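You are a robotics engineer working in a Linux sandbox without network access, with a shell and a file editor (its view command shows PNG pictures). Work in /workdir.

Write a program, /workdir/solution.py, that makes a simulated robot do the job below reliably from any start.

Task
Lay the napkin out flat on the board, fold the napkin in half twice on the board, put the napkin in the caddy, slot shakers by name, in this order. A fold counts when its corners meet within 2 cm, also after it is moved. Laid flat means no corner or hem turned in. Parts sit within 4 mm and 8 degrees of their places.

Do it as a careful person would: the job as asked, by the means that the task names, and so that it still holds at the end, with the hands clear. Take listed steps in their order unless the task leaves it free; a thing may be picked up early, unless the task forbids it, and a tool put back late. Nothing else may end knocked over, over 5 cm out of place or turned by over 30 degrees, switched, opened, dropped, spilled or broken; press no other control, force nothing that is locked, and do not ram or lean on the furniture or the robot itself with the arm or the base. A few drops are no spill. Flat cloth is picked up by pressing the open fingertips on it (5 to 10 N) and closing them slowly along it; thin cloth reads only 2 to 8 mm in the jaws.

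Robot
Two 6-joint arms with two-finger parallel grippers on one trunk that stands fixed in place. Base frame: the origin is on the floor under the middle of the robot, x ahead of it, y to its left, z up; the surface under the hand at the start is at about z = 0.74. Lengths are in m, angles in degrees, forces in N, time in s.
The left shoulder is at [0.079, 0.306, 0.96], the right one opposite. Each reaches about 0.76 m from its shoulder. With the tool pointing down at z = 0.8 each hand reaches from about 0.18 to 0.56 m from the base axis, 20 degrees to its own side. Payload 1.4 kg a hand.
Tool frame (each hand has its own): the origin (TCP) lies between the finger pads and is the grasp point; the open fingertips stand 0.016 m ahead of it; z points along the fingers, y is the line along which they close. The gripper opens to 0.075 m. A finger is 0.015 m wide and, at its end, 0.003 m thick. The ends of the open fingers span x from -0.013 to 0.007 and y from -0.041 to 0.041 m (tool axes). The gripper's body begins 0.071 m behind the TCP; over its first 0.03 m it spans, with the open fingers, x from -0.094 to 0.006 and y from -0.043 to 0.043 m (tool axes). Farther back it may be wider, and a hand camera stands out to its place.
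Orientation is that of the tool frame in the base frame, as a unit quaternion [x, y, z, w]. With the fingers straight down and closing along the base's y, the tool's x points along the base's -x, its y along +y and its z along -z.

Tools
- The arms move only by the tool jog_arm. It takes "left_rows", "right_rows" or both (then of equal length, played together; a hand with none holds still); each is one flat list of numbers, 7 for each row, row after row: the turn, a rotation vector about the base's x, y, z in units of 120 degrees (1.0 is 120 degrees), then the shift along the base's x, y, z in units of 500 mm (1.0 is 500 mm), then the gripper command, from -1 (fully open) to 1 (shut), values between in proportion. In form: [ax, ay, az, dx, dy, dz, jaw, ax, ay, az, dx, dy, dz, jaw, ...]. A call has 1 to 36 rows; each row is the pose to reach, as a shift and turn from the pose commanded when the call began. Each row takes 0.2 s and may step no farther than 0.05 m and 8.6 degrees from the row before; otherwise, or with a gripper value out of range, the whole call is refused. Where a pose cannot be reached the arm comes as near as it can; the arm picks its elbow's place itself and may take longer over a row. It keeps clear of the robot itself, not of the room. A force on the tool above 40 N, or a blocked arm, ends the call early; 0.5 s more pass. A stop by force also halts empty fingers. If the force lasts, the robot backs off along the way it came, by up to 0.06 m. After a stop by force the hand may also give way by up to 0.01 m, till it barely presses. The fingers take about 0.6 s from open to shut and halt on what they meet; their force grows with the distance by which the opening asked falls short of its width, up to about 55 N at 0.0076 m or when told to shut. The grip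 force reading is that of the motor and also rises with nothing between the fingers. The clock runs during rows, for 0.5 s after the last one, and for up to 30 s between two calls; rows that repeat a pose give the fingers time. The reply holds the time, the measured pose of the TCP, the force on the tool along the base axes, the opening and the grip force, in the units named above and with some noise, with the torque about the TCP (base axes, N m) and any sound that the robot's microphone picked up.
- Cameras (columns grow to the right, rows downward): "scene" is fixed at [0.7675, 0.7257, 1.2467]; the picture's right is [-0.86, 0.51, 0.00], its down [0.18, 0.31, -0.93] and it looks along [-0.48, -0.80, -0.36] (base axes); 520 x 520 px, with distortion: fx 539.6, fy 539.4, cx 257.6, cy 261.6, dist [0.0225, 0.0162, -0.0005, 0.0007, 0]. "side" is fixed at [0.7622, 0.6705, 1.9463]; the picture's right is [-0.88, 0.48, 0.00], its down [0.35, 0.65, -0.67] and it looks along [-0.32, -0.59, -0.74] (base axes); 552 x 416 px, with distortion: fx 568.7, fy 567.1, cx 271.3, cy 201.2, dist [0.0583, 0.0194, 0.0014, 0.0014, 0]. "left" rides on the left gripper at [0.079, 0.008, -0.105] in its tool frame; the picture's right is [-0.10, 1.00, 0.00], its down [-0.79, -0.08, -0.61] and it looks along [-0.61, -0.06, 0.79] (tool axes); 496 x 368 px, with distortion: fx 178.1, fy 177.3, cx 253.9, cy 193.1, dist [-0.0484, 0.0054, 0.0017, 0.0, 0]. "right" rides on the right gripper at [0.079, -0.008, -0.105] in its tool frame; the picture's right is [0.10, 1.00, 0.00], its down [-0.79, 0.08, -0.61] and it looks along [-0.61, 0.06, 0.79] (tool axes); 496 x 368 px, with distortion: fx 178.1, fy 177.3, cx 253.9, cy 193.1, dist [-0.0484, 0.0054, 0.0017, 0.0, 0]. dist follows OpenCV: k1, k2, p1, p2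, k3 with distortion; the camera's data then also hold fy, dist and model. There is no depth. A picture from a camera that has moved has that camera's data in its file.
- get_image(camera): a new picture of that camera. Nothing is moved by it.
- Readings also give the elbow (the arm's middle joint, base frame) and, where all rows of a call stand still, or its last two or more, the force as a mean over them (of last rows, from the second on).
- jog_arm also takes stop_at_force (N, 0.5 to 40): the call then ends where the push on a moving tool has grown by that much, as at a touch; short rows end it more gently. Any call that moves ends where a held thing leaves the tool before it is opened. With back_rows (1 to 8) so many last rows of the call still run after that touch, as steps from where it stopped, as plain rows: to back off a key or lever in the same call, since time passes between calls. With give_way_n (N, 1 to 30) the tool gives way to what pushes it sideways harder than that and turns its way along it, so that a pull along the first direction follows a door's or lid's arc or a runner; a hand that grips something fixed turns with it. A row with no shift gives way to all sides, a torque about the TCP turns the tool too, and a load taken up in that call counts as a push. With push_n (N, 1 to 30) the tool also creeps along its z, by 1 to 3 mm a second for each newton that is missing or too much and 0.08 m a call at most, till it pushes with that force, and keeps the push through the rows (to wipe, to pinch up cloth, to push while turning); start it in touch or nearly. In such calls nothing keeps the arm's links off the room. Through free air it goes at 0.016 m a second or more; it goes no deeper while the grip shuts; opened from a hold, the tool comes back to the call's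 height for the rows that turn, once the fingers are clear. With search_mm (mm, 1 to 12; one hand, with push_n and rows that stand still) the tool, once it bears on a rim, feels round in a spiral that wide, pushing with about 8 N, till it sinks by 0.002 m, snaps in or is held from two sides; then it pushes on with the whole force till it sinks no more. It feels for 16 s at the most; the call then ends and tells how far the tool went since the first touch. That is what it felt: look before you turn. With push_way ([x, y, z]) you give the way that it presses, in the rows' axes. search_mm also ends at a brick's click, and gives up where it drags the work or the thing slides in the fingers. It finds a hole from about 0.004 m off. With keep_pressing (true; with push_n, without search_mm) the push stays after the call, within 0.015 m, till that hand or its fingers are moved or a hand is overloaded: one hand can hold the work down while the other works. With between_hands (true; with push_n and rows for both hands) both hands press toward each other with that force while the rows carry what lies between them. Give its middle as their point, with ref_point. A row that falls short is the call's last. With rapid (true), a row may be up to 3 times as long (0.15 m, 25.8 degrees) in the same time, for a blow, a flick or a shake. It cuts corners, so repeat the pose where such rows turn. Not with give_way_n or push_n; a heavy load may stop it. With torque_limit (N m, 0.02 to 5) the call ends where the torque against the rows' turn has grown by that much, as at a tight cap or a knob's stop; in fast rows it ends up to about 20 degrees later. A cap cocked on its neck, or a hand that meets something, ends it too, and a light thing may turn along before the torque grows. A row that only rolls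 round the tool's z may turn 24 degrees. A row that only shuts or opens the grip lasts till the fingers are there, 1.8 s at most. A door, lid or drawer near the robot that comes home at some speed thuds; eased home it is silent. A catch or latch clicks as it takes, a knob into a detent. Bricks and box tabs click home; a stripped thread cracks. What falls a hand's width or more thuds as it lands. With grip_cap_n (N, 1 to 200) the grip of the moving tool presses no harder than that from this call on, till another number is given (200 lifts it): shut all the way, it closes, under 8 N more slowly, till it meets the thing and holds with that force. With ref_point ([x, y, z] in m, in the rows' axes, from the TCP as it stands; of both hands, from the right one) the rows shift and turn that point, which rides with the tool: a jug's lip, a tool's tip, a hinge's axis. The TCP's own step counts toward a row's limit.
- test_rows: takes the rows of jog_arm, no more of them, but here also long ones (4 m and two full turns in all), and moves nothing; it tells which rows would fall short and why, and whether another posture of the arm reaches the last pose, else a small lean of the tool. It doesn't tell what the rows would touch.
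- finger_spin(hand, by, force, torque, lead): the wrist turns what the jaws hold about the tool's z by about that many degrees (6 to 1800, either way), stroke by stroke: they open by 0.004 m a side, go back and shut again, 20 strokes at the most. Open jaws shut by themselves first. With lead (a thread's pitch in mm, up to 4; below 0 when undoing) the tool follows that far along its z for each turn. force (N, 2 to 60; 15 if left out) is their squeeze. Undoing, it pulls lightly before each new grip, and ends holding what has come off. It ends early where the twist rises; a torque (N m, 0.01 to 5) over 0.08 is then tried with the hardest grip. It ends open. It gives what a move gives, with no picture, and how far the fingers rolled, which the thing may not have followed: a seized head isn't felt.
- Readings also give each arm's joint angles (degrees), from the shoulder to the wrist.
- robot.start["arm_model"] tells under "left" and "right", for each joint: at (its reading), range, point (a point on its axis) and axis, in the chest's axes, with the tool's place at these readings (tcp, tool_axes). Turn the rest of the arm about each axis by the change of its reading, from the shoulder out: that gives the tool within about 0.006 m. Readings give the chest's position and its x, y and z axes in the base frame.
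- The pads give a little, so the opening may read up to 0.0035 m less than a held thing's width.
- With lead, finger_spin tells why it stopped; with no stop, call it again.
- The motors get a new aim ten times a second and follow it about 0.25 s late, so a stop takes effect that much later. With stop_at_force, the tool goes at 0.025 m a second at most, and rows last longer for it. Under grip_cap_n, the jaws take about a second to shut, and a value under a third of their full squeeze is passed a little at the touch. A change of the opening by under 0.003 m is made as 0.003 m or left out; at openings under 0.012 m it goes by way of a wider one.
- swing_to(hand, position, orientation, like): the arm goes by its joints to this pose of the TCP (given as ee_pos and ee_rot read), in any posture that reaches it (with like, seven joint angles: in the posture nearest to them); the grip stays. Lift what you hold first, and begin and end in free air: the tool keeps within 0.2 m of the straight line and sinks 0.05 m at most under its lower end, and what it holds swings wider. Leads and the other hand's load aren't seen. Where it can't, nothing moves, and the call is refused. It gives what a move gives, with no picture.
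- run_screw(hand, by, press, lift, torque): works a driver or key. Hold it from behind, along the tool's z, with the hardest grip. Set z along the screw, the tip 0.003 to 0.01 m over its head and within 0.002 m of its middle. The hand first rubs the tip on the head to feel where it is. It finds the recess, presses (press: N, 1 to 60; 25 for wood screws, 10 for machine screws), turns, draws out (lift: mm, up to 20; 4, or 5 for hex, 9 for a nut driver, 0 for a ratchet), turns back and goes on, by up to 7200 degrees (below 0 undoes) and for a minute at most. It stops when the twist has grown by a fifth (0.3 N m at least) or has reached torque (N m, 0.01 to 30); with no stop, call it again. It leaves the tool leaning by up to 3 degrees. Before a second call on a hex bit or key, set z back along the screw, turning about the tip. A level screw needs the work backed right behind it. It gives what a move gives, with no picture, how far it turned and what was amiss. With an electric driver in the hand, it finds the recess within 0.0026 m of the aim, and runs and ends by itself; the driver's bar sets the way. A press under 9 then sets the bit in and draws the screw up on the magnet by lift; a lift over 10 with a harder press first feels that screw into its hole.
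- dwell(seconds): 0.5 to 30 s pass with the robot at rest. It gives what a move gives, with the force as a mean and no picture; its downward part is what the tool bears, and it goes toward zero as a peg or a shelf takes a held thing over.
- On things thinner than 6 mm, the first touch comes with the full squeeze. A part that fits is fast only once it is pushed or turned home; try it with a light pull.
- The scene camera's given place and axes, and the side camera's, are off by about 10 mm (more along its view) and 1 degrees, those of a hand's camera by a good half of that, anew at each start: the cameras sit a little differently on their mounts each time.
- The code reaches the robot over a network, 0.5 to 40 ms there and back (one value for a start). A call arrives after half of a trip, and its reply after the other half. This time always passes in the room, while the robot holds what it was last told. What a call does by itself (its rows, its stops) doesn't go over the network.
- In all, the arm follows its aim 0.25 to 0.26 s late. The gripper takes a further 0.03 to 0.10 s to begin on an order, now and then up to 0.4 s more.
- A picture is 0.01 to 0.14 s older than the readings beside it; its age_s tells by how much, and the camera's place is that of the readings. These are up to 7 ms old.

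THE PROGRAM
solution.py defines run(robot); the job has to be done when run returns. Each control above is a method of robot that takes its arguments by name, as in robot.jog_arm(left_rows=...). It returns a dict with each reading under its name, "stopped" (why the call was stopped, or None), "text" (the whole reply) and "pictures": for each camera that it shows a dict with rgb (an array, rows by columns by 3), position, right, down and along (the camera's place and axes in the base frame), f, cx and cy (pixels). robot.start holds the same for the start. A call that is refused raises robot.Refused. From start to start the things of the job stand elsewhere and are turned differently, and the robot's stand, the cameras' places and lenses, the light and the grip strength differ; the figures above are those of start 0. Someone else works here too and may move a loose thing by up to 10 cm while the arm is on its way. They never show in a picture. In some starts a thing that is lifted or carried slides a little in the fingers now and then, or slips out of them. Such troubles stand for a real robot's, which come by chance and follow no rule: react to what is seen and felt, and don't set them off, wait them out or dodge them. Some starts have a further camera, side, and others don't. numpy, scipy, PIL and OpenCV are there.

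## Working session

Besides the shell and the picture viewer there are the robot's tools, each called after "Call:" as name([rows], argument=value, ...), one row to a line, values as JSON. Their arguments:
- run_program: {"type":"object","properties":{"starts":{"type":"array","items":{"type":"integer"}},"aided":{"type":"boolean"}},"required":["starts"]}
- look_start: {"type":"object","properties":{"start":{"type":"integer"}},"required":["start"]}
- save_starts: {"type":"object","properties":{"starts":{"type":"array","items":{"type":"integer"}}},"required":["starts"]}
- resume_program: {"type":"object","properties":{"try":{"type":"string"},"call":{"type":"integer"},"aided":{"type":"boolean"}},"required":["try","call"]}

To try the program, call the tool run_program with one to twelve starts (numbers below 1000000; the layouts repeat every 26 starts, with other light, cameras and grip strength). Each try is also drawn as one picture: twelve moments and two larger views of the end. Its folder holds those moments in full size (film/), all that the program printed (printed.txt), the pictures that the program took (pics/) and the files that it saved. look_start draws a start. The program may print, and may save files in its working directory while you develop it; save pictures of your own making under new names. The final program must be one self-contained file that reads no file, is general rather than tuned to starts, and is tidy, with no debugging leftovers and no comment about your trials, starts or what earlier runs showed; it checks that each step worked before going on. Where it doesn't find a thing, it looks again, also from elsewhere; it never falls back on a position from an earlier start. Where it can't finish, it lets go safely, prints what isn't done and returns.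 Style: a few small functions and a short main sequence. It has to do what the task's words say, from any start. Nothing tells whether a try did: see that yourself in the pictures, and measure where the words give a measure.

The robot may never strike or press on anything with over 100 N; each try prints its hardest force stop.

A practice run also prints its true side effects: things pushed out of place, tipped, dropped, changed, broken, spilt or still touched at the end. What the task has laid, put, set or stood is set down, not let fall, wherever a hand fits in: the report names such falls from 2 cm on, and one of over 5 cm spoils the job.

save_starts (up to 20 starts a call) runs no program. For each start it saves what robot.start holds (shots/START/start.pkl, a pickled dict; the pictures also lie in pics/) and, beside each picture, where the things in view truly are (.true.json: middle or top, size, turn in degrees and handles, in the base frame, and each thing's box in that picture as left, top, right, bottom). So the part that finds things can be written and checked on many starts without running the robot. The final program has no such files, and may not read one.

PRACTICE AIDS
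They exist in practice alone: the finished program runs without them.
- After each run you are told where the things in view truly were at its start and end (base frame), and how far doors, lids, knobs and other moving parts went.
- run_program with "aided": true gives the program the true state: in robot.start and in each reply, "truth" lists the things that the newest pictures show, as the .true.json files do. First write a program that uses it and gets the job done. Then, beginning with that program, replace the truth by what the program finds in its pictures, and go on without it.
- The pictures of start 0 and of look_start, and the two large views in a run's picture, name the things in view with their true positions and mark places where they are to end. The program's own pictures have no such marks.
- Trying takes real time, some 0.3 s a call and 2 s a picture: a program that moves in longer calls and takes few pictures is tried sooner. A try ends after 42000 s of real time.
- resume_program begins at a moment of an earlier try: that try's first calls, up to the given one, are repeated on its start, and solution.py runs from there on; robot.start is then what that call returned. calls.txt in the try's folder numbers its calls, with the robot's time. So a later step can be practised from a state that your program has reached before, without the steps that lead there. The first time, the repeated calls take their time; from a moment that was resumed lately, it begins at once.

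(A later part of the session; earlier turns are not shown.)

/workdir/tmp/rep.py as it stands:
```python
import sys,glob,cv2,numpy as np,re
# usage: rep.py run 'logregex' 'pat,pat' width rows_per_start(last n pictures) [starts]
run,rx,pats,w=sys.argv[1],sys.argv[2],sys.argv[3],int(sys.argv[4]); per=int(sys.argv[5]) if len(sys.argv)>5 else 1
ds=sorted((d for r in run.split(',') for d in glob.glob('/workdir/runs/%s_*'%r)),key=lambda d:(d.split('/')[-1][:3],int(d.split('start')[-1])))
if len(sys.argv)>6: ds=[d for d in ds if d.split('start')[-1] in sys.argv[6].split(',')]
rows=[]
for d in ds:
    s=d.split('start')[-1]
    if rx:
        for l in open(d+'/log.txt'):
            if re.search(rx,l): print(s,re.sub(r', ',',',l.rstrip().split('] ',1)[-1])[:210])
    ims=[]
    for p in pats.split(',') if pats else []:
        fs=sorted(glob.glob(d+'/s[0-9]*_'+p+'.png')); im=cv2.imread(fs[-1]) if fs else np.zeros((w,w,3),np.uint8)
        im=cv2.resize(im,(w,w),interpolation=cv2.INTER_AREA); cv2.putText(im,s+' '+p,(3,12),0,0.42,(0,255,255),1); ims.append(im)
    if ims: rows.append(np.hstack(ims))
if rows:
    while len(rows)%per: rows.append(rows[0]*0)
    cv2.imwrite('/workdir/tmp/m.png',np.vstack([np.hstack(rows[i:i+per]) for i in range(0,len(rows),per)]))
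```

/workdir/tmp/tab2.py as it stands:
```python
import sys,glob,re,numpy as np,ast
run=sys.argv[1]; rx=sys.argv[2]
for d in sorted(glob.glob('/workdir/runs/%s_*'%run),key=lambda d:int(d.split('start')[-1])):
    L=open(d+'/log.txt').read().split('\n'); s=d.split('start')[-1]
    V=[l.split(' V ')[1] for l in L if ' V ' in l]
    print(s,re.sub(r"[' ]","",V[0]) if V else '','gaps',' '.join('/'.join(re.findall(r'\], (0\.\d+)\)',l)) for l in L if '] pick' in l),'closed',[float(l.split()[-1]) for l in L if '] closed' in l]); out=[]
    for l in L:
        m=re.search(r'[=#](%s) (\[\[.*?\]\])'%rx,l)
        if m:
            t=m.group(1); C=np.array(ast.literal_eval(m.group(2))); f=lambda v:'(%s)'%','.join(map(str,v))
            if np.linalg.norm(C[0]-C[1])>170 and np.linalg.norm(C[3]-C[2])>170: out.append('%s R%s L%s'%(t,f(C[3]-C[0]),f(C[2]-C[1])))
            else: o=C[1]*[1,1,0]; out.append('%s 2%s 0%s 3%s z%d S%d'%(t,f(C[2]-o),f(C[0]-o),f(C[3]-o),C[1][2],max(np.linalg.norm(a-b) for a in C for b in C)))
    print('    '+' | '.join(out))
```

```bash
cd /workdir; cat exp/p11.py; sed -n 1,25p exp/p7.py; ls runs | sed 's/_start.*//' | uniq -c | tail -32 | tr '\n' ';'; grep -l "middle" runs/09*/log.txt runs/10*/log.txt 2>/dev/null | sed 's/_start.*//' | uniq -c
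```

```text
def close_on(rig, hand, bite, to, force=10, step=0.003):
    rig.grip({hand: bite}, rows=7, **pressing(force))
    ops = np.r_[np.linspace(bite, to, int((bite - to) / step) + 1)[1:], to, to, to]
    if rig.jog({hand: [(np.zeros(6), o) for o in ops]}, **pressing(force)): rig.grip({hand: to}, rows=3)
def ridge(rig, hand, pinch, V):
    board = board_top(rig); T = pinch.pose(rig, hand); rig.openings[hand] = V.get("pre", pinch.bite)
    rig.travel({hand: shifted(T, 0.05 * UP)}); rig.look(hand)
    above = {hand: shifted(board_top(rig) @ np.linalg.inv(board) @ T, 0.013 * UP)}
    rig.go(above, 0.1); rig.settle(above)
    if V.get("pre"):
        close_on(rig, hand, V["pre"], 0.022, 7); rig.go(above, 0.05); rig.grip({hand: pinch.bite}, rows=3); rig.settle(above); snap2("pre", hand)
    for k in range(3):
        close_on(rig, hand, pinch.bite, 0.0); log("closed", rig.gap(hand)); snap2("shut", hand); probe("shut")
        if rig.gap(hand) < 0.0048: break
        rig.grip({hand: pinch.bite}, rows=14, **pressing(7)); rig.go(above, 0.05); rig.settle(above); probe("reopened"); snap2("reopened", hand)
    rig.rise([hand], BOARD_Z + 0.024, 0.05)
    return holds_cloth(rig, [hand])
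GENTLE = [(0, 0.175), (0.13, 0.115), (0.235, 0.014), (0.26, 0.012)]
STEEP = [(0.03, 0.19), (0.21, 0.014), (0.26, 0.012)]
LANDINGS = dict(a=(STEEP, 0.12, -1, 0), b=(GENTLE, 0.12, -1, 0), c=(GENTLE, 0.24, -1, 0), d=(GENTLE, 0.12, 1, 0), e=(GENTLE, 0.12, 1, 35), f=(STEEP, 0.05, -1, 0))
def fold_middle(rig, n, V):
    C = n.corners; bite = 0.075
    near, far = (C[1] + C[2]) / 2, (C[0] + C[3]) / 2; along = unit(C[1] - C[2] + C[0] - C[3]); f = V.get("f", 0.42)
    centre = near + f * (far - near); hand = "left"
    pinch = Pinch(centre - bite / 2 * along, centre + bite / 2 * along, 0); log("centre", ((centre - board_top(rig)[:3, 3]) * 1000).round(), hand)
    if not ridge(rig, hand, pinch, V): return let_go(rig, {hand: pinch})
    B = board_top(rig)[:3, 3]; rig.go({hand: shifted(rig.tool(hand), 0.06 * UP)}, 0.1)
    for name in V["order"]:
        steps, speed, sign, lean = LANDINGS[name]; way = sign * LEFT
        P = lambda s, z: leaned(tool_pose(at_height([centre[0], B[1]], BOARD_Z + z) + (s - 0.13) * way, 0), -sign * np.radians(lean) * AHEAD)
        rig.go({hand: [tool_pose(at_height(rig.tip(hand), BOARD_Z + 0.19), 0), P(steps[0][0], 0.19), P(*steps[0])]}, 0.15); rig.grip({hand: 0.0}, rows=3); probe("top" + name)
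        rig.go({hand: [P(s, z) for s, z in steps[1:]]}, speed); probe("down" + name)
    snap2("down2", hand)
    rig.jog({hand: [(np.r_[way * o / 2, 0, 0, 0], o) for o in (0.013, 0.03, 0.045, 0.06, 0.075, 0.075)]}); probe("opened")
    rig.rise([hand], CLEAR_Z, 0.08)
ORDERS = ["abcde", "bcdef", "cdefa", "defab", "efabc", "fabcd"]
def experiment(robot):
    k = (START // 26 - 1) % 12; V = dict(order=ORDERS[k % 6], f=(0.38, 0.45)[k // 6]); CAP[0] = 170
    if k % 2: V["pre"] = 0.042
    if k % 3 == 1: V["p"] = dict(first="left")
    if k % 3 == 2: V["p"] = dict(inset=0.026, bite=0.056)
    PAR.update(V.get("p", {})); log("V", V)
    rig = Rig(robot); survey(rig); RIG[:] = [rig]
    n = lay_flat(rig); log("FLAT"); CAP[0] = 330
    while not fold_by_corners(rig, push_away(rig, n)): n = lay_flat(rig)
    TAG[0] = "strip"; n = see_napkin(rig); result(rig, "strip")
    TAG[0] = "fold2"; fold_middle(rig, n, V); TAG[0] = "square"; n = see_napkin(rig); result(rig, "square")
def fold_middle(rig, strip, V):
    C = strip.corners; bite = V.get("bite", 0.06)
    near, far = (C[1] + C[2]) / 2, (C[0] + C[3]) / 2; along = unit(C[1] - C[2]); inward = np.cross(along, UP)
    centre = near + V.get("f", 0.5) * ((far - near) @ inward) * inward
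    hand = min(HANDS, key=lambda hand: max(rig.distance(hand, centre + y * along) for y in (0.06, -0.14)))
    pinch = Pinch(centre - bite / 2 * along, centre + bite / 2 * along, 0)
    if pick_up(rig, {hand: pinch}):
        snap2("held", hand); probe("held"); L = NAPKIN_SIDE / 2 - bite / 2
        P = lambda y, z: tool_pose(centre + y * along + z * UP, pinch.heading)
        if V.get("low"):
            rig.go({hand: [P(0, 0.06), P(0, L - 0.01)]}, 0.1); probe("top"); steps = [(-0.04, L - 0.01), (-0.1, L - 0.04), (-0.15, 0.04), (-0.165, 0.02)]
        else:
            rig.go({hand: [P(0, 0.08), P(0.01, L + 0.03), P(0.07, L + 0.035)]}, 0.1); probe("top"); steps = [(0.045, L - 0.005), (-0.025, L - 0.05), (-0.1, 0.025), (-0.13, 0.018)]
        rig.go({hand: [P(y, z) for y, z in steps]}, V.get("speed", 0.1)); probe("down"); snap2("down", hand)
    rig.grip({hand: 0.03}, rows=3); rig.rise([hand], CLEAR_Z, 0.1)
def fold_flip(rig, strip, V):
    C = strip.corners; along = unit(C[1] - C[2]); inward = np.cross(along, UP); hand = "right"; h = V.get("h", 0.012)
    if "yaw" in V:
        m = C[2] + V["inset"] * unit(along + inward); a = unit(inward - along); pinch = Pinch(m - 0.0225 * a, m + 0.0225 * a, 45); a = m
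        offset = V["inset"] * unit(inward - along)
    else:
        start = strip.outline[np.linalg.norm(strip.outline - (C[2] + V["f"] * (C[3] - C[2])), axis=1).argmin()]
        pinch = hem_pinch(start, np.cross(unit(C[3] - C[2]), UP), V["d"], 0, 0.003); a = at_height(pinch.first, BOARD_Z)
        offset = (np.linalg.norm(start - C[2]) - 0.006) * inward - (V["d"] + 0.012) * along
    if pick_up(rig, {hand: pinch}):
      1 081;      1 082;      1 083;      1 084;      1 085;      1 086;      1 087;      1 088;      1 089;      1 090;      1 091;      4 092;      6 093;      9 094;     12 095;     12 096;     12 097;     12 098;      1 099;      1 100;      1 101;     12 102;     12 103;      6 104;     12 105;     12 106;     12 107;     12 108;     12 109;     12 110;     12 111;     12 112;
```

```bash
cd /workdir; for r in 095 096 097 098 102 103; do echo == $r; grep -h " V " runs/${r}_*/log.txt | head -2 | cut -c1-150; done; python3 tmp/tab2.py 098 'strip|top.|down.|square' | cut -c1-700 | head -30
```

```text
== 095
[0 0s] V {'l': ('side', 0.03, 0.015), 'r': ('side', 0.03, 0.015), 'd': 0.055}
[0 0s] V {'l': ('side', 0.045, 0.015), 'r': ('side', 0.045, 0.015), 'd': 0.045, 'h': 0.035}
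== 096
[0 0s] V {'r': ('diag', 0.018, 0), 'd': 0.035}
[0 0s] V {'r': ('diag', 0.022, 0), 'd': 0.03}
== 097
[0 0s] V {'bite': 0.06}
[0 0s] V {'bite': 0.045, 'l': ('ridge', 0.045, 0.012)}
== 098
[0 0s] V {'bite': 0.035, 'bite2': 0.07}
[0 0s] V {'sign': 1, 'bite': 0.035, 'bite2': 0.07}
== 102
[0 0s] V {'f': 0.5}
[0 0s] V {'f': 0.42}
== 103
[0 0s] V {'order': 'abcde', 'f': 0.38}
[0 0s] V {'order': 'bcdef', 'f': 0.38, 'pre': 0.042, 'p': {'first': 'left'}}
964 {} gaps 0.0022/0.0022 0.0022 closed []
    top1 R(-26,21,-18) L(-39,15,-6) | down1 R(-30,49,0) L(-9,21,5) | strip R(-29,48,0) L(-10,22,5) | top2 2(-21,3,1) 0(24,-31,31) 3(-10,-11,19) z30 S63 | down2 2(-20,36,6) 0(16,-10,1) 3(-2,5,1) z3 S58 | square 2(-20,40,6) 0(16,-6,1) 3(-2,9,1) z3 S58
990 {sign:1} gaps 0.002/0.002 0.0024 closed []
    top1 R(-14,14,-20) L(-80,2,7) | down1 R(-32,11,0) L(-23,14,0) | strip R(-31,14,0) L(-20,16,0) | top2 2(-10,31,2) 0(9,-42,1) 3(-8,-57,23) z6 S90 | down2 2(-26,7,1) 0(3,0,1) 3(-31,-34,1) z2 S48 | square 2(-27,6,1) 0(3,0,1) 3(-31,-34,1) z2 S48
1016 {bite:0.035,bite2:0.07} gaps 0.0018/0.0014 0.0066 closed []
    top1 R(-7,30,-27) L(-22,15,0) | down1 R(18,26,0) L(-4,24,1) | strip R(17,26,0) L(-4,25,1) | top2 2(-8,-46,1) 0(-5,-44,14) 3(-5,-57,1) z38 S68 | down2 2(-21,45,2) 0(-8,19,1) 3(-16,45,1) z2 S49 | square 2(-19,45,2) 0(-7,20,1) 3(-15,46,1) z2 S48
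1042 {sign:1,bite:0.035,bite2:0.07} gaps 0.0016/0.0018 0.0071 closed []
    top1 R(-19,9,2) L(-6,6,-1) | down1 R(-5,9,1) L(-8,5,0) | strip R(-5,8,1) L(-9,6,0) | top2 2(-5,11,12) 0(-15,-12,1) 3(-18,-7,13) z1 S27 | down2 2(-21,-8,1) 0(-12,1,1) 3(-20,-19,1) z4 S27 | square 2(-21,-10,1) 0(-12,0,1) 3(-19,-20,1) z4 S27
1068 {inset:0.05,f:0.5} gaps 0.0018/0.0018 0.0025 closed []
    top1 R(-6,30,-12) L(-10,24,-1) | down1 R(2,16,-1) L(-4,26,2) | strip R(16,21,-1) L(-3,26,3) | top2 2(27,-71,1) 0(34,-65,19) 3(37,-54,27) z17 S77 | down2 2(-19,48,6) 0(-4,-4,1) 3(-4,-5,2) z3 S55 | square 2(-19,47,6) 0(-4,-5,1) 3(-4,-6,2) z3 S55
1094 {sign:1,inset:0.05,f:0.5} gaps 0.0021/0.0018 0.0021 closed []
    top1 R(-11,30,-22) L(-19,27,29) | down1 R(-17,27,0) L(18,24,0) | strip R(-19,26,0) L(18,24,0) | top2 2(5,-5,1) 0(-9,-21,1) 3(-11,-4,24) z1 S28 | down2 2(8,6,2) 0(1,2,1) 3(-14,-32,1) z1 S43 | square 2(3,2,1) 0(2,2,1) 3(-14,-32,1) z1 S38
1120 {inset:0.012,pull:0.003} gaps 0.0023/0.0023 0.0027 closed []
    top1 R(-71,22,-24) L(-19,17,-4) | down1 R(-22,40,-2) L(-4,22,3) | strip R(-22,40,-2) L(-4,22,3) | top2 2(-4,-17,1) 0(-8,-74,22) 3(-15,-36,11) z23 S74 | down2 2(-10,33,5) 0(4,-5,1) 3(5,4,1) z3 S40 | square 2(-11,33,5) 0(3,-6,1) 3(4,3,1) z3 S41
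1146 {sign:1,inset:0.012,pull:-0.005,f:0.35} gaps 0.0018/0.0016 0.0022 closed []
    top1 R(-15,20,-11) L(0,18,1) | down1 R(-13,21,0) L(-5,17,0) | strip R(-10,18,0) L(-6,17,0) | top2 2(7,1,12) 0(-2,1,13) 3(-4,-11,37) z18 S29 | down2 2(-9,6,3) 0(-3,3,1) 3(-18,-38,1) z2 S44 | square 2(-16,-4,1) 0(-3,1,1) 3(-18,-40,1) z2 S43
1172 {extra:0.09,dwell:1,f:0.35} gaps 0.0017/0.002 0.0078 closed []
    top1 R(-43,13,-13) L(-21,12,-5) | down1 R(-12,46,0) L(-12,16,2) | strip R(-14,46,0) L(-12,16,2) | top2 2(-13,27,3) 0(-1,-5,16) 3(-21,-214,23) z38 S241 | down2 2(-16,82,3) 0(5,14,1) 3(-23,-158,25) z3 S241 | square 2(-17,79,3) 0(5,15,1) 3(-18,-160,23) z2 S239
1198 {sign:1,extra:0.07,dwell:1} gaps 0.002/0.0016 0.0024 closed []
    top1 R(-4,30,-30) L(-20,23,7) | down1 R(-50,30,0) L(-1,28,0) | strip R(-49,30,0) L(-2,28,0) | top2 2(-79,25,37) 0(-35,-56,1) 3(-31,-19,12) z11 S98 | down2 2(-98,-27,1) 0(-41,-32,1) 3(-42,-22,1) z2 S101 | square 2(-98,-29,1) 0(-40,-33,1) 3(-41,-23,1) z2 S102
1224 {speed:0.22,bite:0.07} gaps  closed []
    
1250 {sign:1,speed:0.06} gaps  closed []
    
```

```bash
cd /workdir; python3 tmp/tab2.py 110 'heldE|low2|brushed|square' | cut -c1-330; for r in 104 105; do echo == $r; python3 tmp/tab2.py $r 'strip|down2|low2|square' | cut -c1-260; done
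```

```text
2035 {hem:0.027,brush:wide,z:0.035,carry:side} gaps 0.0016/0.0016 0.0016/0.0084 closed []
    heldE R(8,21,10) L(-9,1,8) | low2 2(-8,2,9) 0(37,-50,6) 3(100,-49,30) z1 S121 | brushed 2(-10,-3,10) 0(41,-66,5) 3(137,-25,13) z1 S148 | square 2(-9,-3,9) 0(47,-66,3) 3(138,-20,13) z1 S148
2061 {drape:1,hem:0.027,carry:side} gaps 0.0015/0.0018 0.0018/0.0022 closed []
    heldE R(2,4,2) L(5,-2,1) | square 2(-11,-46,1) 0(-22,-62,1) 3(128,-181,19) z1 S222
2087 {brush:run,z:0.04,yaw:(-40,-40),carry:pleat} gaps 0.0018/0.0018 0.0033 0.0027 closed []
    heldE 2(-10,6,2) 0(-157,-30,11) 3(-126,-55,15) z1 S160 | low2 2(-9,7,2) 0(-37,19,41) 3(-33,-21,45) z1 S58 | brushed 2(-12,3,1) 0(-41,-27,2) 3(-8,-39,7) z1 S49 | square 2(-12,3,1) 0(-41,-27,3) 3(-9,-39,7) z1 S49
2170 {drape:1,hem:0.027,carry:pleat} gaps 0.0018/0.0018 0.0024/0.0022 0.0029 closed []
    heldE 2(17,3,-1) 0(-127,-26,11) 3(-124,-37,3) z-1 S147 | square 2(-10,4,1) 0(-13,-29,1) 3(-12,-40,13) z2 S45
2196 {brush:wide,yaw:(-40,-40),carry:top} gaps 0.0017/0.0017 0.002 0.0017 closed []
    heldE 2(9,-4,1) 0(-158,-25,13) 3(-139,-40,12) z0 S168 | low2 2(9,1,1) 0(58,-35,99) 3(61,-53,114) z1 S138 | brushed 2(9,-1,1) 0(79,-45,14) 3(96,-63,12) z1 S115 | square 2(9,-2,1) 0(79,-45,14) 3(96,-64,12) z1 S115
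2197 {drape:1,carry:side} gaps 0.0016/0.0016 0.0023 0.0023 0.0018 closed []
    heldE R(13,-9,-3) L(-15,-5,7) | square 2(38,27,1) 0(5,4,10) 3(9,-15,11) z1 S52
2223 {hem:0.022,brush:loose,pitch:20,carry:pleat} gaps 0.0014/0.0022 0.0018/0.0029 closed []
    heldE R(2,1,0) L(-20,8,0) | low2 2(-20,6,1) 0(-77,-52,5) 3(-37,-9,19) z1 S93 | brushed 2(-20,1,1) 0(-53,-73,4) 3(-50,-39,3) z1 S90 | square 2(-17,11,1) 0(3,-106,26) 3(52,-63,39) z1 S121
2758 {hem:0.027,brush:loose,carry:side} gaps 0.0017/0.002 0.0006/0.0017 0.0014/0.0023 closed []
    heldE R(-1,1,16) L(-2,-10,8) | heldE R(1,0,7) L(-3,-4,0) | low2 R(-1,-2,7) L(-2,-4,2) | brushed R(-4,0,4) L(-1,-5,2) | square 2(-1,-5,3) 0(99,-142,29) 3(78,-145,13) z1 S175
2784 {hem:0.027,brush:wide,carry:top} gaps 0.0016/0.002 0.0121/0.0119 0.0121/0.0126 closed []
    heldE 2(4,-2,7) 0(-135,-121,22) 3(-128,-103,2) z1 S183 | heldE 2(4,-2,7) 0(-131,-123,21) 3(-128,-102,4) z1 S181
2810 {hem:0.027,brush:run,z:0.06,carry:pleat} gaps 0.0019/0.0024 0.0/0.0048 0.0019/0.0017 closed []
    heldE R(-9,3,4) L(-14,-9,1) | heldE R(28,34,16) L(-14,-3,1) | low2 2(86,14,39) 0(-48,-222,1) 3(81,-141,69) z1 S274 | brushed R(148,89,14) L(33,50,0) | square R(149,88,14) L(32,50,0)
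2836 {brush:loose,carry:side} gaps 0.0016/0.0022 0.0017 0.0016 closed []
    heldE R(-14,35,1) L(3,5,11) | heldE R(-21,30,1) L(14,4,22)
2862 {drape:1,carry:top} gaps 0.0016/0.0016 0.002 0.0086 closed []
    heldE 2(8,-9,11) 0(-135,-85,14) 3(-80,-68,5) z1 S161 | square 2(2,-98,1) 0(-10,-36,1) 3(135,-68,7) z1 S151
== 104
2  gaps  closed []
    
28  gaps  closed []
    
54  gaps  closed []
    
80  gaps  closed []
    
106  gaps  closed []
    
132  gaps  closed []
    
== 105
1900 {} gaps 0.0017/0.002 0.0026 0.0 closed []
    strip R(4,3,1) L(-8,-12,4) | square R(5,-5,3) L(-10,-15,3)
1905 {p:{right_pinch:(push,0.025),right:(-0.014,0.0,0),left:(-0.002,0.0,0)},drag:0.06} gaps 0.0016/0.0016 0.0027 0.0 closed []
    strip R(0,14,1) L(6,-15,4) | square R(-2,16,0) L(3,2,-7)
1908 {drag:0.08,p:{right_pinch:(push,0.025),right:(-0.014,0.0,0),left:(-0.002,0.0,0)}} gaps  closed []
    
1911 {drag:0.12} gaps 0.0016/0.0016 0.0022 0.0 closed []
    strip R(7,9,1) L(-5,-8,0) | square R(5,10,1) L(-9,4,1)
1926 {p:{right_pinch:(push,0.025),right:(-0.014,0.0,0),left:(-0.002,0.0,0)}} gaps 0.002/0.002 0.0021 0.0017 closed []
    strip R(3,18,1) L(-2,0,4) | square 2(-15,-4,1) 0(-6,-4,4) 3(-3,-3,7) z1 S15
1934 {drag:0.08,E:(hem,0.03,0.015)} gaps 0.0015/0.0022 0.0019 0.0422 closed []
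    strip R(5,8,1) L(-3,-6,0) | square R(-6,20,0) L(9,4,9)
1937 {p:{right_pinch:(push,0.025),right:(-0.014,0.0,0),left:(-0.002,0.0,0)},drag:0.12,yaw:0} gaps 0.0/0.0019 0.0019/0.0019 0.0021 0.0517 closed []
    strip R(2,18,1) L(10,6,0) | square R(0,21,0) L(8,12,14)
1952 {yaw:0,drag:0.1} gaps 0.0017/0.0019 0.0025 0.0 closed []
    strip R(3,4,1) L(-8,-10,5) | square R(2,7,4) L(-9,-11,5)
1978 {p:{right_pinch:(push,0.025),right:(-0.014,0.0,0),left:(-0.002,0.0,0)},drag:0.1,eyaw:90} gaps  closed []
    
2004 {drag:0.1,A:(pleat,0.018,0.056)} gaps 0.0017/0.002 0.0027 0.0479 closed []
    strip R(-3,0,10) L(-4,-13,0) | square R(4,1,17) L(-6,-15,0)
2030 {p:{right_pinch:(push,0.025),right:(-0.014,0.0,0),left:(-0.002,0.0,0)},drag:0.1,yaw:-45,E:(pleat,0.022,0.06)} gaps 0.0016/0.002 0.0025 0.0 closed []
    strip R(1,14,6) L(-3,-12,23) | square R(-2,7,12) L(-20,-10,13)
2056 {drag:0.1,eyaw:0} gaps  closed []
    
```

```bash
cd /workdir; python3 tmp/rep.py 112 '' 'pheldE,plow2,pplaced2,square' 250 2 2191,2217,2243,2300,2326,2327,2352,2353
```

```text
(no output)
```

View /workdir/tmp/m.png

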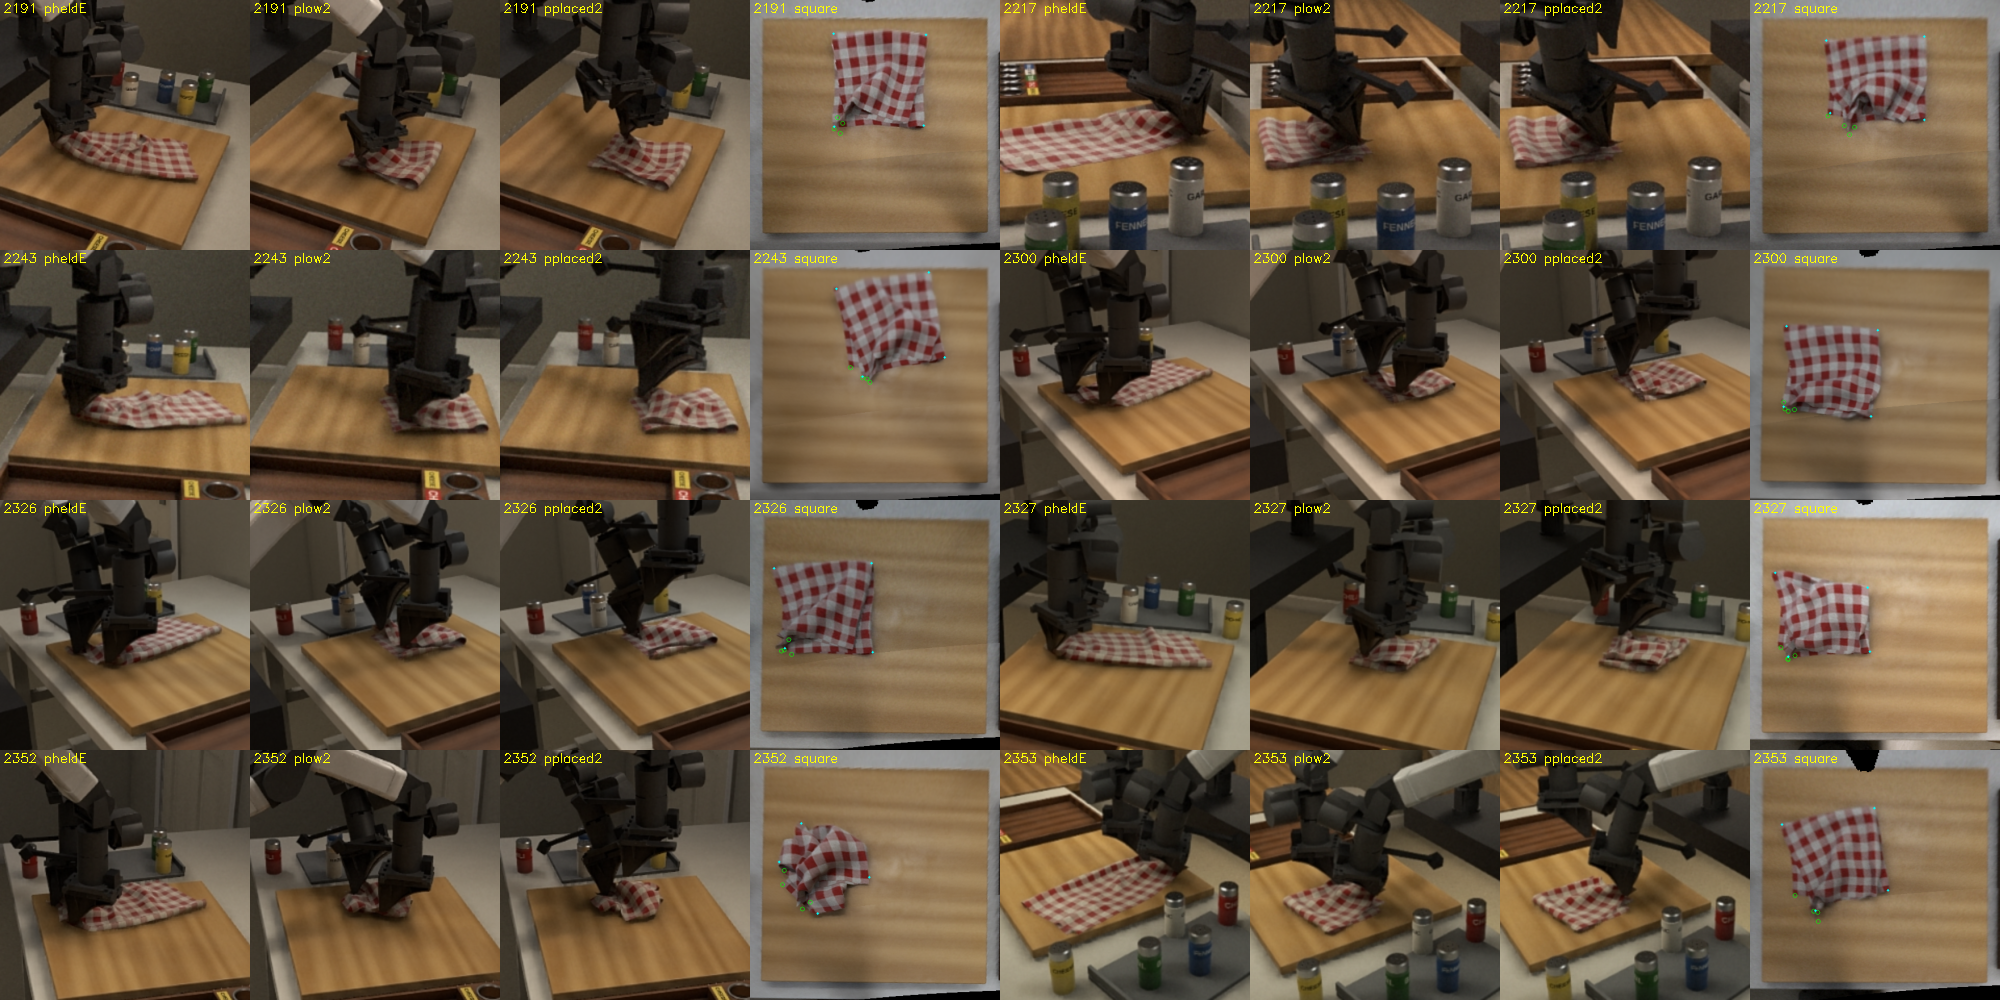

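```bash
cd /workdir; cat exp/p13.py; echo; cat exp/p12.py | head -40; cut -c1-220 runs/105_start1926/log.txt | tail -22
```

```text
VERTEX = TIP + [0.014, 0, -0.003]
def fold_again(rig, strip, V):
    """s = 1: the right end goes onto the left one."""
    s = page_side(rig)
    near_hand = "left" if s > 0 else "right"; far_hand = other(near_hand)
    C = strip.corners
    A0, E0, A1, E1 = (C[2], C[3], C[1], C[0]) if s > 0 else (C[1], C[0], C[2], C[3])
    along = unit(A1 - A0 + E1 - E0); ahead = s * np.cross(along, UP)
    pa = pleat(A0, unit(along + ahead), 45 * s, *V.get("A", (0.012, 0.045)))
    kind = V.get("E", ("push", 0.032))
    if kind[0] == "pleat": pe = pleat(E0, unit(along - ahead), -45 * s, *kind[1:])
    elif kind[0] == "push": pe = hem_pinch(E0, unit(ahead - along), kind[1], 45 * s, 0.002)
    else:
        q = strip.outline[np.linalg.norm(strip.outline - (E0 + kind[2] * unit(A0 - E0)), axis=1).argmin()]
        pe = hem_pinch(q, -along, kind[1], 0, 0.002)
    pinches = {near_hand: pa, far_hand: pe}
    held = lambda p: at_height(p.middle + p.drift * p.bite, BOARD_Z)
    def lean(point, heading, angle, toward):
        return leaned(tool_pose(point, heading), np.cross(direction(s * toward), UP) * np.radians(angle))
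    if not pick_up(rig, {near_hand: pa}, 0.01): return let_go(rig, {near_hand: pa})
    probe("heldA")
    a, e = held(pa), held(pe)
    rig.go({near_hand: lean(a + 0.01 * UP, pa.heading, 30, -25)}, 0.1)
    if not pick_up(rig, {far_hand: pe}, 0.012): return let_go(rig, pinches)
    probe("heldE"); snap2("heldE", far_hand)
    yaw, beta, toward = V.get("end", (0, 40, -60))
    def turned(t):
        return lean(np.zeros(3), pa.heading + s * yaw * t, 30 + (beta - 30) * t, -25 + (toward + 25) * t), tool_pose(np.zeros(3), pe.heading + s * t * {"pleat": 90, "push": -45, "hem": 0}[kind[0]])
    def move(steps, speed=0.1):
        return rig.go({hand: [shifted(turned(t)[k], P[k] + z * UP) for P, z, t in steps] for k, hand in enumerate((near_hand, far_hand))}, speed)
    drag = 0.14
    start = np.array([a, e]); fold = start + (((A1 - drag * along - start) @ along - NAPKIN_SIDE / 2))[:, None] * along
    h = V.get("h", 0.15); log("flip", s, "drag", round(drag, 2))
    mix = lambda P, Q, u: P + u * (Q - P)
    move([(mix(start, fold, 0.15), 0.07, 0), (mix(start, fold, 0.5), 0.12, 0.2), (fold, h, 0.5), (fold + 0.02 * along, h - 0.003, 0.6)]); probe("top2")
    seen = napkin_on_board(rig, [rig.look(hand) for hand in HANDS])
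    A1, E1 = seen.farthest(unit(along - ahead)), seen.farthest(unit(along + ahead)); log("lower", ((np.array([A1, E1]) - board_top(rig)[:3, 3])[:, :2] * 1000).round().tolist())
    vertex = turned(1)[0][:3, :3] @ (VERTEX - TIP) * [1, 1, 0]
    end = np.array([A1 + 0.003 * (ahead - along) - vertex, E1 - 0.018 * ahead - 0.008 * along])
    zr = V.get("z", 0.013)
    move([(mix(fold, end, u), z, t) for u, z, t in ((0.45, h - 0.022, 0.85), (0.72, 0.095, 1), (0.92, 0.05, 1), (0.98, 0.035, 1))], 0.08); probe("low")
    rig.go({far_hand: shifted(turned(1)[1], end[1] + 0.014 * UP)}, 0.05); probe("downE"); snap2("downE", far_hand)
    rig.grip({far_hand: 0.04}, rows=4); rig.busy.discard(far_hand)
    rig.travel({}); rig.look(near_hand); probe("freeE")
    T = rig.eased(near_hand, shifted(turned(1)[0], end[0] + zr * UP))
    rig.go({near_hand: T}, 0.05); rig.settle({near_hand: T}); probe("downA"); snap2("downA", near_hand); log("lean", round(np.degrees(np.arccos(-T[2, 2]))), "vertex", (apply(np.linalg.inv(rig.tool(near_hand)), truth("napkin", "own_corners")[[0, 3] if s > 0 else [1, 2]]) * 1000).round().tolist())
    rig.grip({near_hand: 0.025}, rows=3); probe("opened")
    rig.go({near_hand: shifted(T, -0.05 * T[:3, 2])}, 0.08); rig.busy.clear()
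HEM = ("hem", 0.026, 0.018)
VARIANTS = {2082: dict(E=HEM), 2108: dict(end=(35, 35, -60)), 2134: dict(end=(-45, 40, -80)), 2160: dict(end=(0, 55, -55), E=HEM), 2186: dict(z=0.032), 2212: dict(end=(35, 35, -60), z=0.032), 2238: dict(end=(-90, 25, -45), E=("pleat", 0.016, 0.052)),
            2264: dict(end=(0, 25, -30), E=("hem", 0.022, 0.015)), 1963: dict(), 1931: dict(end=(35, 35, -60), E=HEM), 1962: dict(end=(-45, 40, -80), z=0.028), 1960: dict(end=(0, 55, -55), z=0.025)}
def experiment(robot):
    V = VARIANTS[START]; PAR.update(V.get("p", {})); log("V", V); CAP[0] = 220
    rig = Rig(robot); survey(rig); RIG[:] = [rig]
    n = lay_flat(rig); log("FLAT"); CAP[0] = 350
    while not fold_by_corners(rig, push_away(rig, n)): n = lay_flat(rig)
    TAG[0] = "strip"; n = see_napkin(rig); result(rig, "strip"); log("wished", ((strip_place(rig) - board_top(rig)[:3, 3]) * 1000).round())
    TAG[0] = "fold2"; fold_again(rig, n, V); TAG[0] = "square"; n = see_napkin(rig); result(rig, "square")

def fold_again(rig, strip, V):
    """s = 1: the right end goes onto the left one."""
    s = V.get("s") or (1 if board_top(rig)[1, 3] >= 0 else -1)
    near_hand = "right" if s > 0 else "left"; far_hand = other(near_hand)
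    C = strip.corners
    A0, E0, A1, E1 = (C[2], C[3], C[1], C[0]) if s > 0 else (C[1], C[0], C[2], C[3])
    along = unit(A1 - A0 + E1 - E0); ahead = s * np.cross(along, UP); width = (E0 - A0 + E1 - A1) @ ahead / 2
    kind = V.get("A", ("pleat", 0.012, 0.045))
    if kind[0] == "pleat":
        pa = pleat(A0, unit(along + ahead), 45 * s, *kind[1:])
    else:
        pa = hem_pinch(A0, -unit(along + ahead), kind[1], -45 * s, 0.002)
    kind = V.get("E", ("pleat", 0.016, 0.052))
    if kind[0] == "pleat":
        pe = pleat(E0, unit(along - ahead), -45 * s, *kind[1:])
    else:
        pe = hem_pinch(E0 - kind[2] * ahead, -along, kind[1], 0, 0.002)
    pinches = {near_hand: pa, far_hand: pe}
    held = lambda p: at_height(p.middle + p.drift * p.bite, BOARD_Z)
    def lean(point, heading, angle):
        return leaned(tool_pose(point, heading), np.cross(direction(rig.bearing(near_hand, point) / 2), UP) * np.radians(angle))
    if not pick_up(rig, {near_hand: pa}): return let_go(rig, {near_hand: pa})
    probe("heldA"); snap2("heldA", near_hand)
    rig.go({near_hand: lean(held(pa) + 0.02 * UP, pa.heading + V.get("yaw", -90) * s * 0.2, 33)}, 0.1)
    if not pick_up(rig, {far_hand: pe}): return let_go(rig, pinches)
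    probe("heldE"); snap2("heldE", far_hand)
    a, e = held(pa), held(pe); ia, ie = a - A0, e - E0
    mirror = lambda v: v - 2 * (v @ along) * along
    drag = V.get("drag", 0.04) * along
    def poses(u, z, t, ends):
        """u: how far along from the start to the end; t: how far the wrists have turned."""
        pa_, pe_ = (p + u * (q - p) + z * UP for p, q in zip((a, e), ends))
        ha = pa.heading + V.get("yaw", -90) * s * (0.2 + 0.8 * t); he = pe.heading + t * (V.get("eyaw", 45) * s if kind[0] == "pleat" else 0)
        return lean(pa_, ha, 33 + 7 * np.sin(np.pi * t)), tool_pose(pe_, he)
    def move(steps, ends, speed=0.1):
        P = [poses(*step, ends) for step in steps]
        return rig.go({near_hand: [p[0] for p in P], far_hand: [p[1] for p in P]}, speed)
    ends = (A1 + mirror(ia) - drag, E1 + mirror(ie) - drag)
    span = np.linalg.norm(ends[0] - a); L = (np.linalg.norm(A1 + mirror(ia) - a)) / 2      # half the length between the held points' places
    top = 1 - L / span
[95 137s] @strip z[1 1 5 2] open 0.52 err [146   2   3 146] A0.52 [150 315 145 328] b[ 0  3  8 -2]
[95 137s] checkpoint
[96 137s] =strip [[-148, -164, 1], [-138, 154, 1], [-140, 154, 5], [-145, -146, 2]] pairs [[-3, -18, -1], [2, 0, -4]] spread 318 open 0.52 top 13
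[104 160s] pick True [('r', 't0', [-2, 4], 0.0021)]
[105 160s] #heldA [[-151, -159, 8], [-141, 146, 1], [-151, 142, 4], [-153, -160, 7]] tips [[-239, 429, 212], [-138, -151, 4]] [0.0, 0.0021]
[113 179s] pick True [('l', 't24', [1, -11], 0.0017)]
[114 179s] #heldE [[-150, -165, 13], [-135, 120, 1], [-145, 117, 4], [-150, -165, 10]] tips [[-10, -162, 12], [-132, -159, 19]] [0.0017, 0.0021]
[115 179s] flip span 0.258 L 0.149 top 0.42 width 0.147
[117 183s] #top2 [[-145, -9, 156], [-137, 112, 1], [-148, 108, 4], [-143, -9, 156]] tips [[-19, -8, 129], [-131, -23, 156]] [0.0017, 0.002]
[119 183s] @fold2 z[156   1   4 156] open 0.23 err [145   4 183 238] A0.49 [146 299 236 217] b[ 0  9  5 10]
[119 183s] checkpoint
[119 183s] lower [[-138.0, 109.0], [8.0, 115.0]]
[122 188s] #downE [[-139, 109, 29], [-137, 112, 1], [-150, 108, 1], [-137, 109, 29]] tips [[-4, 104, 16], [-127, 96, 28]] [0.0017, 0.0021]
[127 195s] #freeE [[-142, 109, 28], [-137, 111, 1], [-150, 107, 1], [-140, 109, 28]] tips [[-242, 433, 206], [-130, 96, 27]] [0.0517, 0.002]
[129 196s] @fold2 z[36  1  1 34] open 0.20 err [182  20 101 162] A0.11 [178 130 185  49] b[40 17 10 16]
[129 196s] checkpoint
[129 196s] lower again [ 6. 22.]
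[132 198s] #downA [[-140, 114, 17], [-137, 111, 0], [-151, 107, 1], [-138, 114, 15]] tips [[-242, 434, 206], [-130, 101, 12]] [0.0517, 0.002]
[133 198s] lean 12
[140 209s] @square z[4 1 1 7] open 0.22 err [141  41  92 181] A0.22 [139 141 171 125] b[6 7 7 4]
[140 209s] checkpoint
[141 209s] =square [[-142, 107, 4], [-136, 111, 1], [-151, 107, 1], [-139, 108, 7]] pairs [[9, 0, 3], [3, 3, -6]] spread 15 open 0.22 top 34
```

```bash
cd /workdir; ls; ls parts exp tmp | head -150; wc -l parts/*.py
```

```text
__pycache__
build.sh
dev
exp
last.sh
parts
parts_old111
pics
runs
shots
show.py
solution.py
start0
tmp
exp:
base.py
cloth.py
common.py
e1.py
e10.py
e11.py
e12.py
e13.py
e14.py
e15.py
e16.py
e17.py
e18.py
e19.py
e2.py
e20.py
e21.py
e3.py
e4.py
e5.py
e6.py
e7.py
e8.py
e9.py
f1.py
f2.py
f3.py
f4.py
f5.py
f6.py
f7.py
g1.py
g2.py
g3.py
g4.py
g5.py
h1.py
p1.py
p10.py
p11.py
p12.py
p13.py
p14.py
p15.py
p16.py
p17.py
p18.py
p19.py
p2.py
p3.py
p4.py
p5.py
p6.py
p7.py
p8.py
p9.py
q1.py
q2.py
wrap.py

parts:
10_geometry.py
20_view.py
30_world.py
40_rig.py
50_napkin_sight.py
60_cloth.py
62_folds.py
70_shaker_sight.py
80_shakers.py

tmp:
60_cloth_shake.py
60_cloth_v2.py
60_cloth_v3.py
60_old.py
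calls.py
cl.py
coll.pkl
crop.py
ds.py
ev_sv.py
ev_sv0.py
evn.py
f1.py
f2.py
f3.py
fits.pkl
gar.py
h10.py
h11.py
h5.py
h6.py
h7.py
h8.py
h9.py
hd.py
hemv.py
load.py
m.png
m1.png
m2.png
m3.png
mk12.py
mk14.py
mk15.py
mk16.py
mk17.py
mk18.py
mk19.py
mock.py
mont.py
nk.py
pin.py
queue.txt
r1.txt
r2.txt
raw.py
reach.py
rep.py
replay.py
seq.py
summ.py
sv.py
t1.py
t10.py
t11.py
t12.py
t2.py
t20.py
t21.py
t22.py
t3.py
t4.py
t5.py
t6.py
t7.py
t8.py
t9.py
tab.py
tab2.py
tq.py
tuck.py
u1.py
u2.py
vv.py
zoomc.py
  143 parts/10_geometry.py
  213 parts/20_view.py
   96 parts/30_world.py
  241 parts/40_rig.py
  107 parts/50_napkin_sight.py
  165 parts/60_cloth.py
  185 parts/62_folds.py
  123 parts/70_shaker_sight.py
  176 parts/80_shakers.py
 1449 total
```

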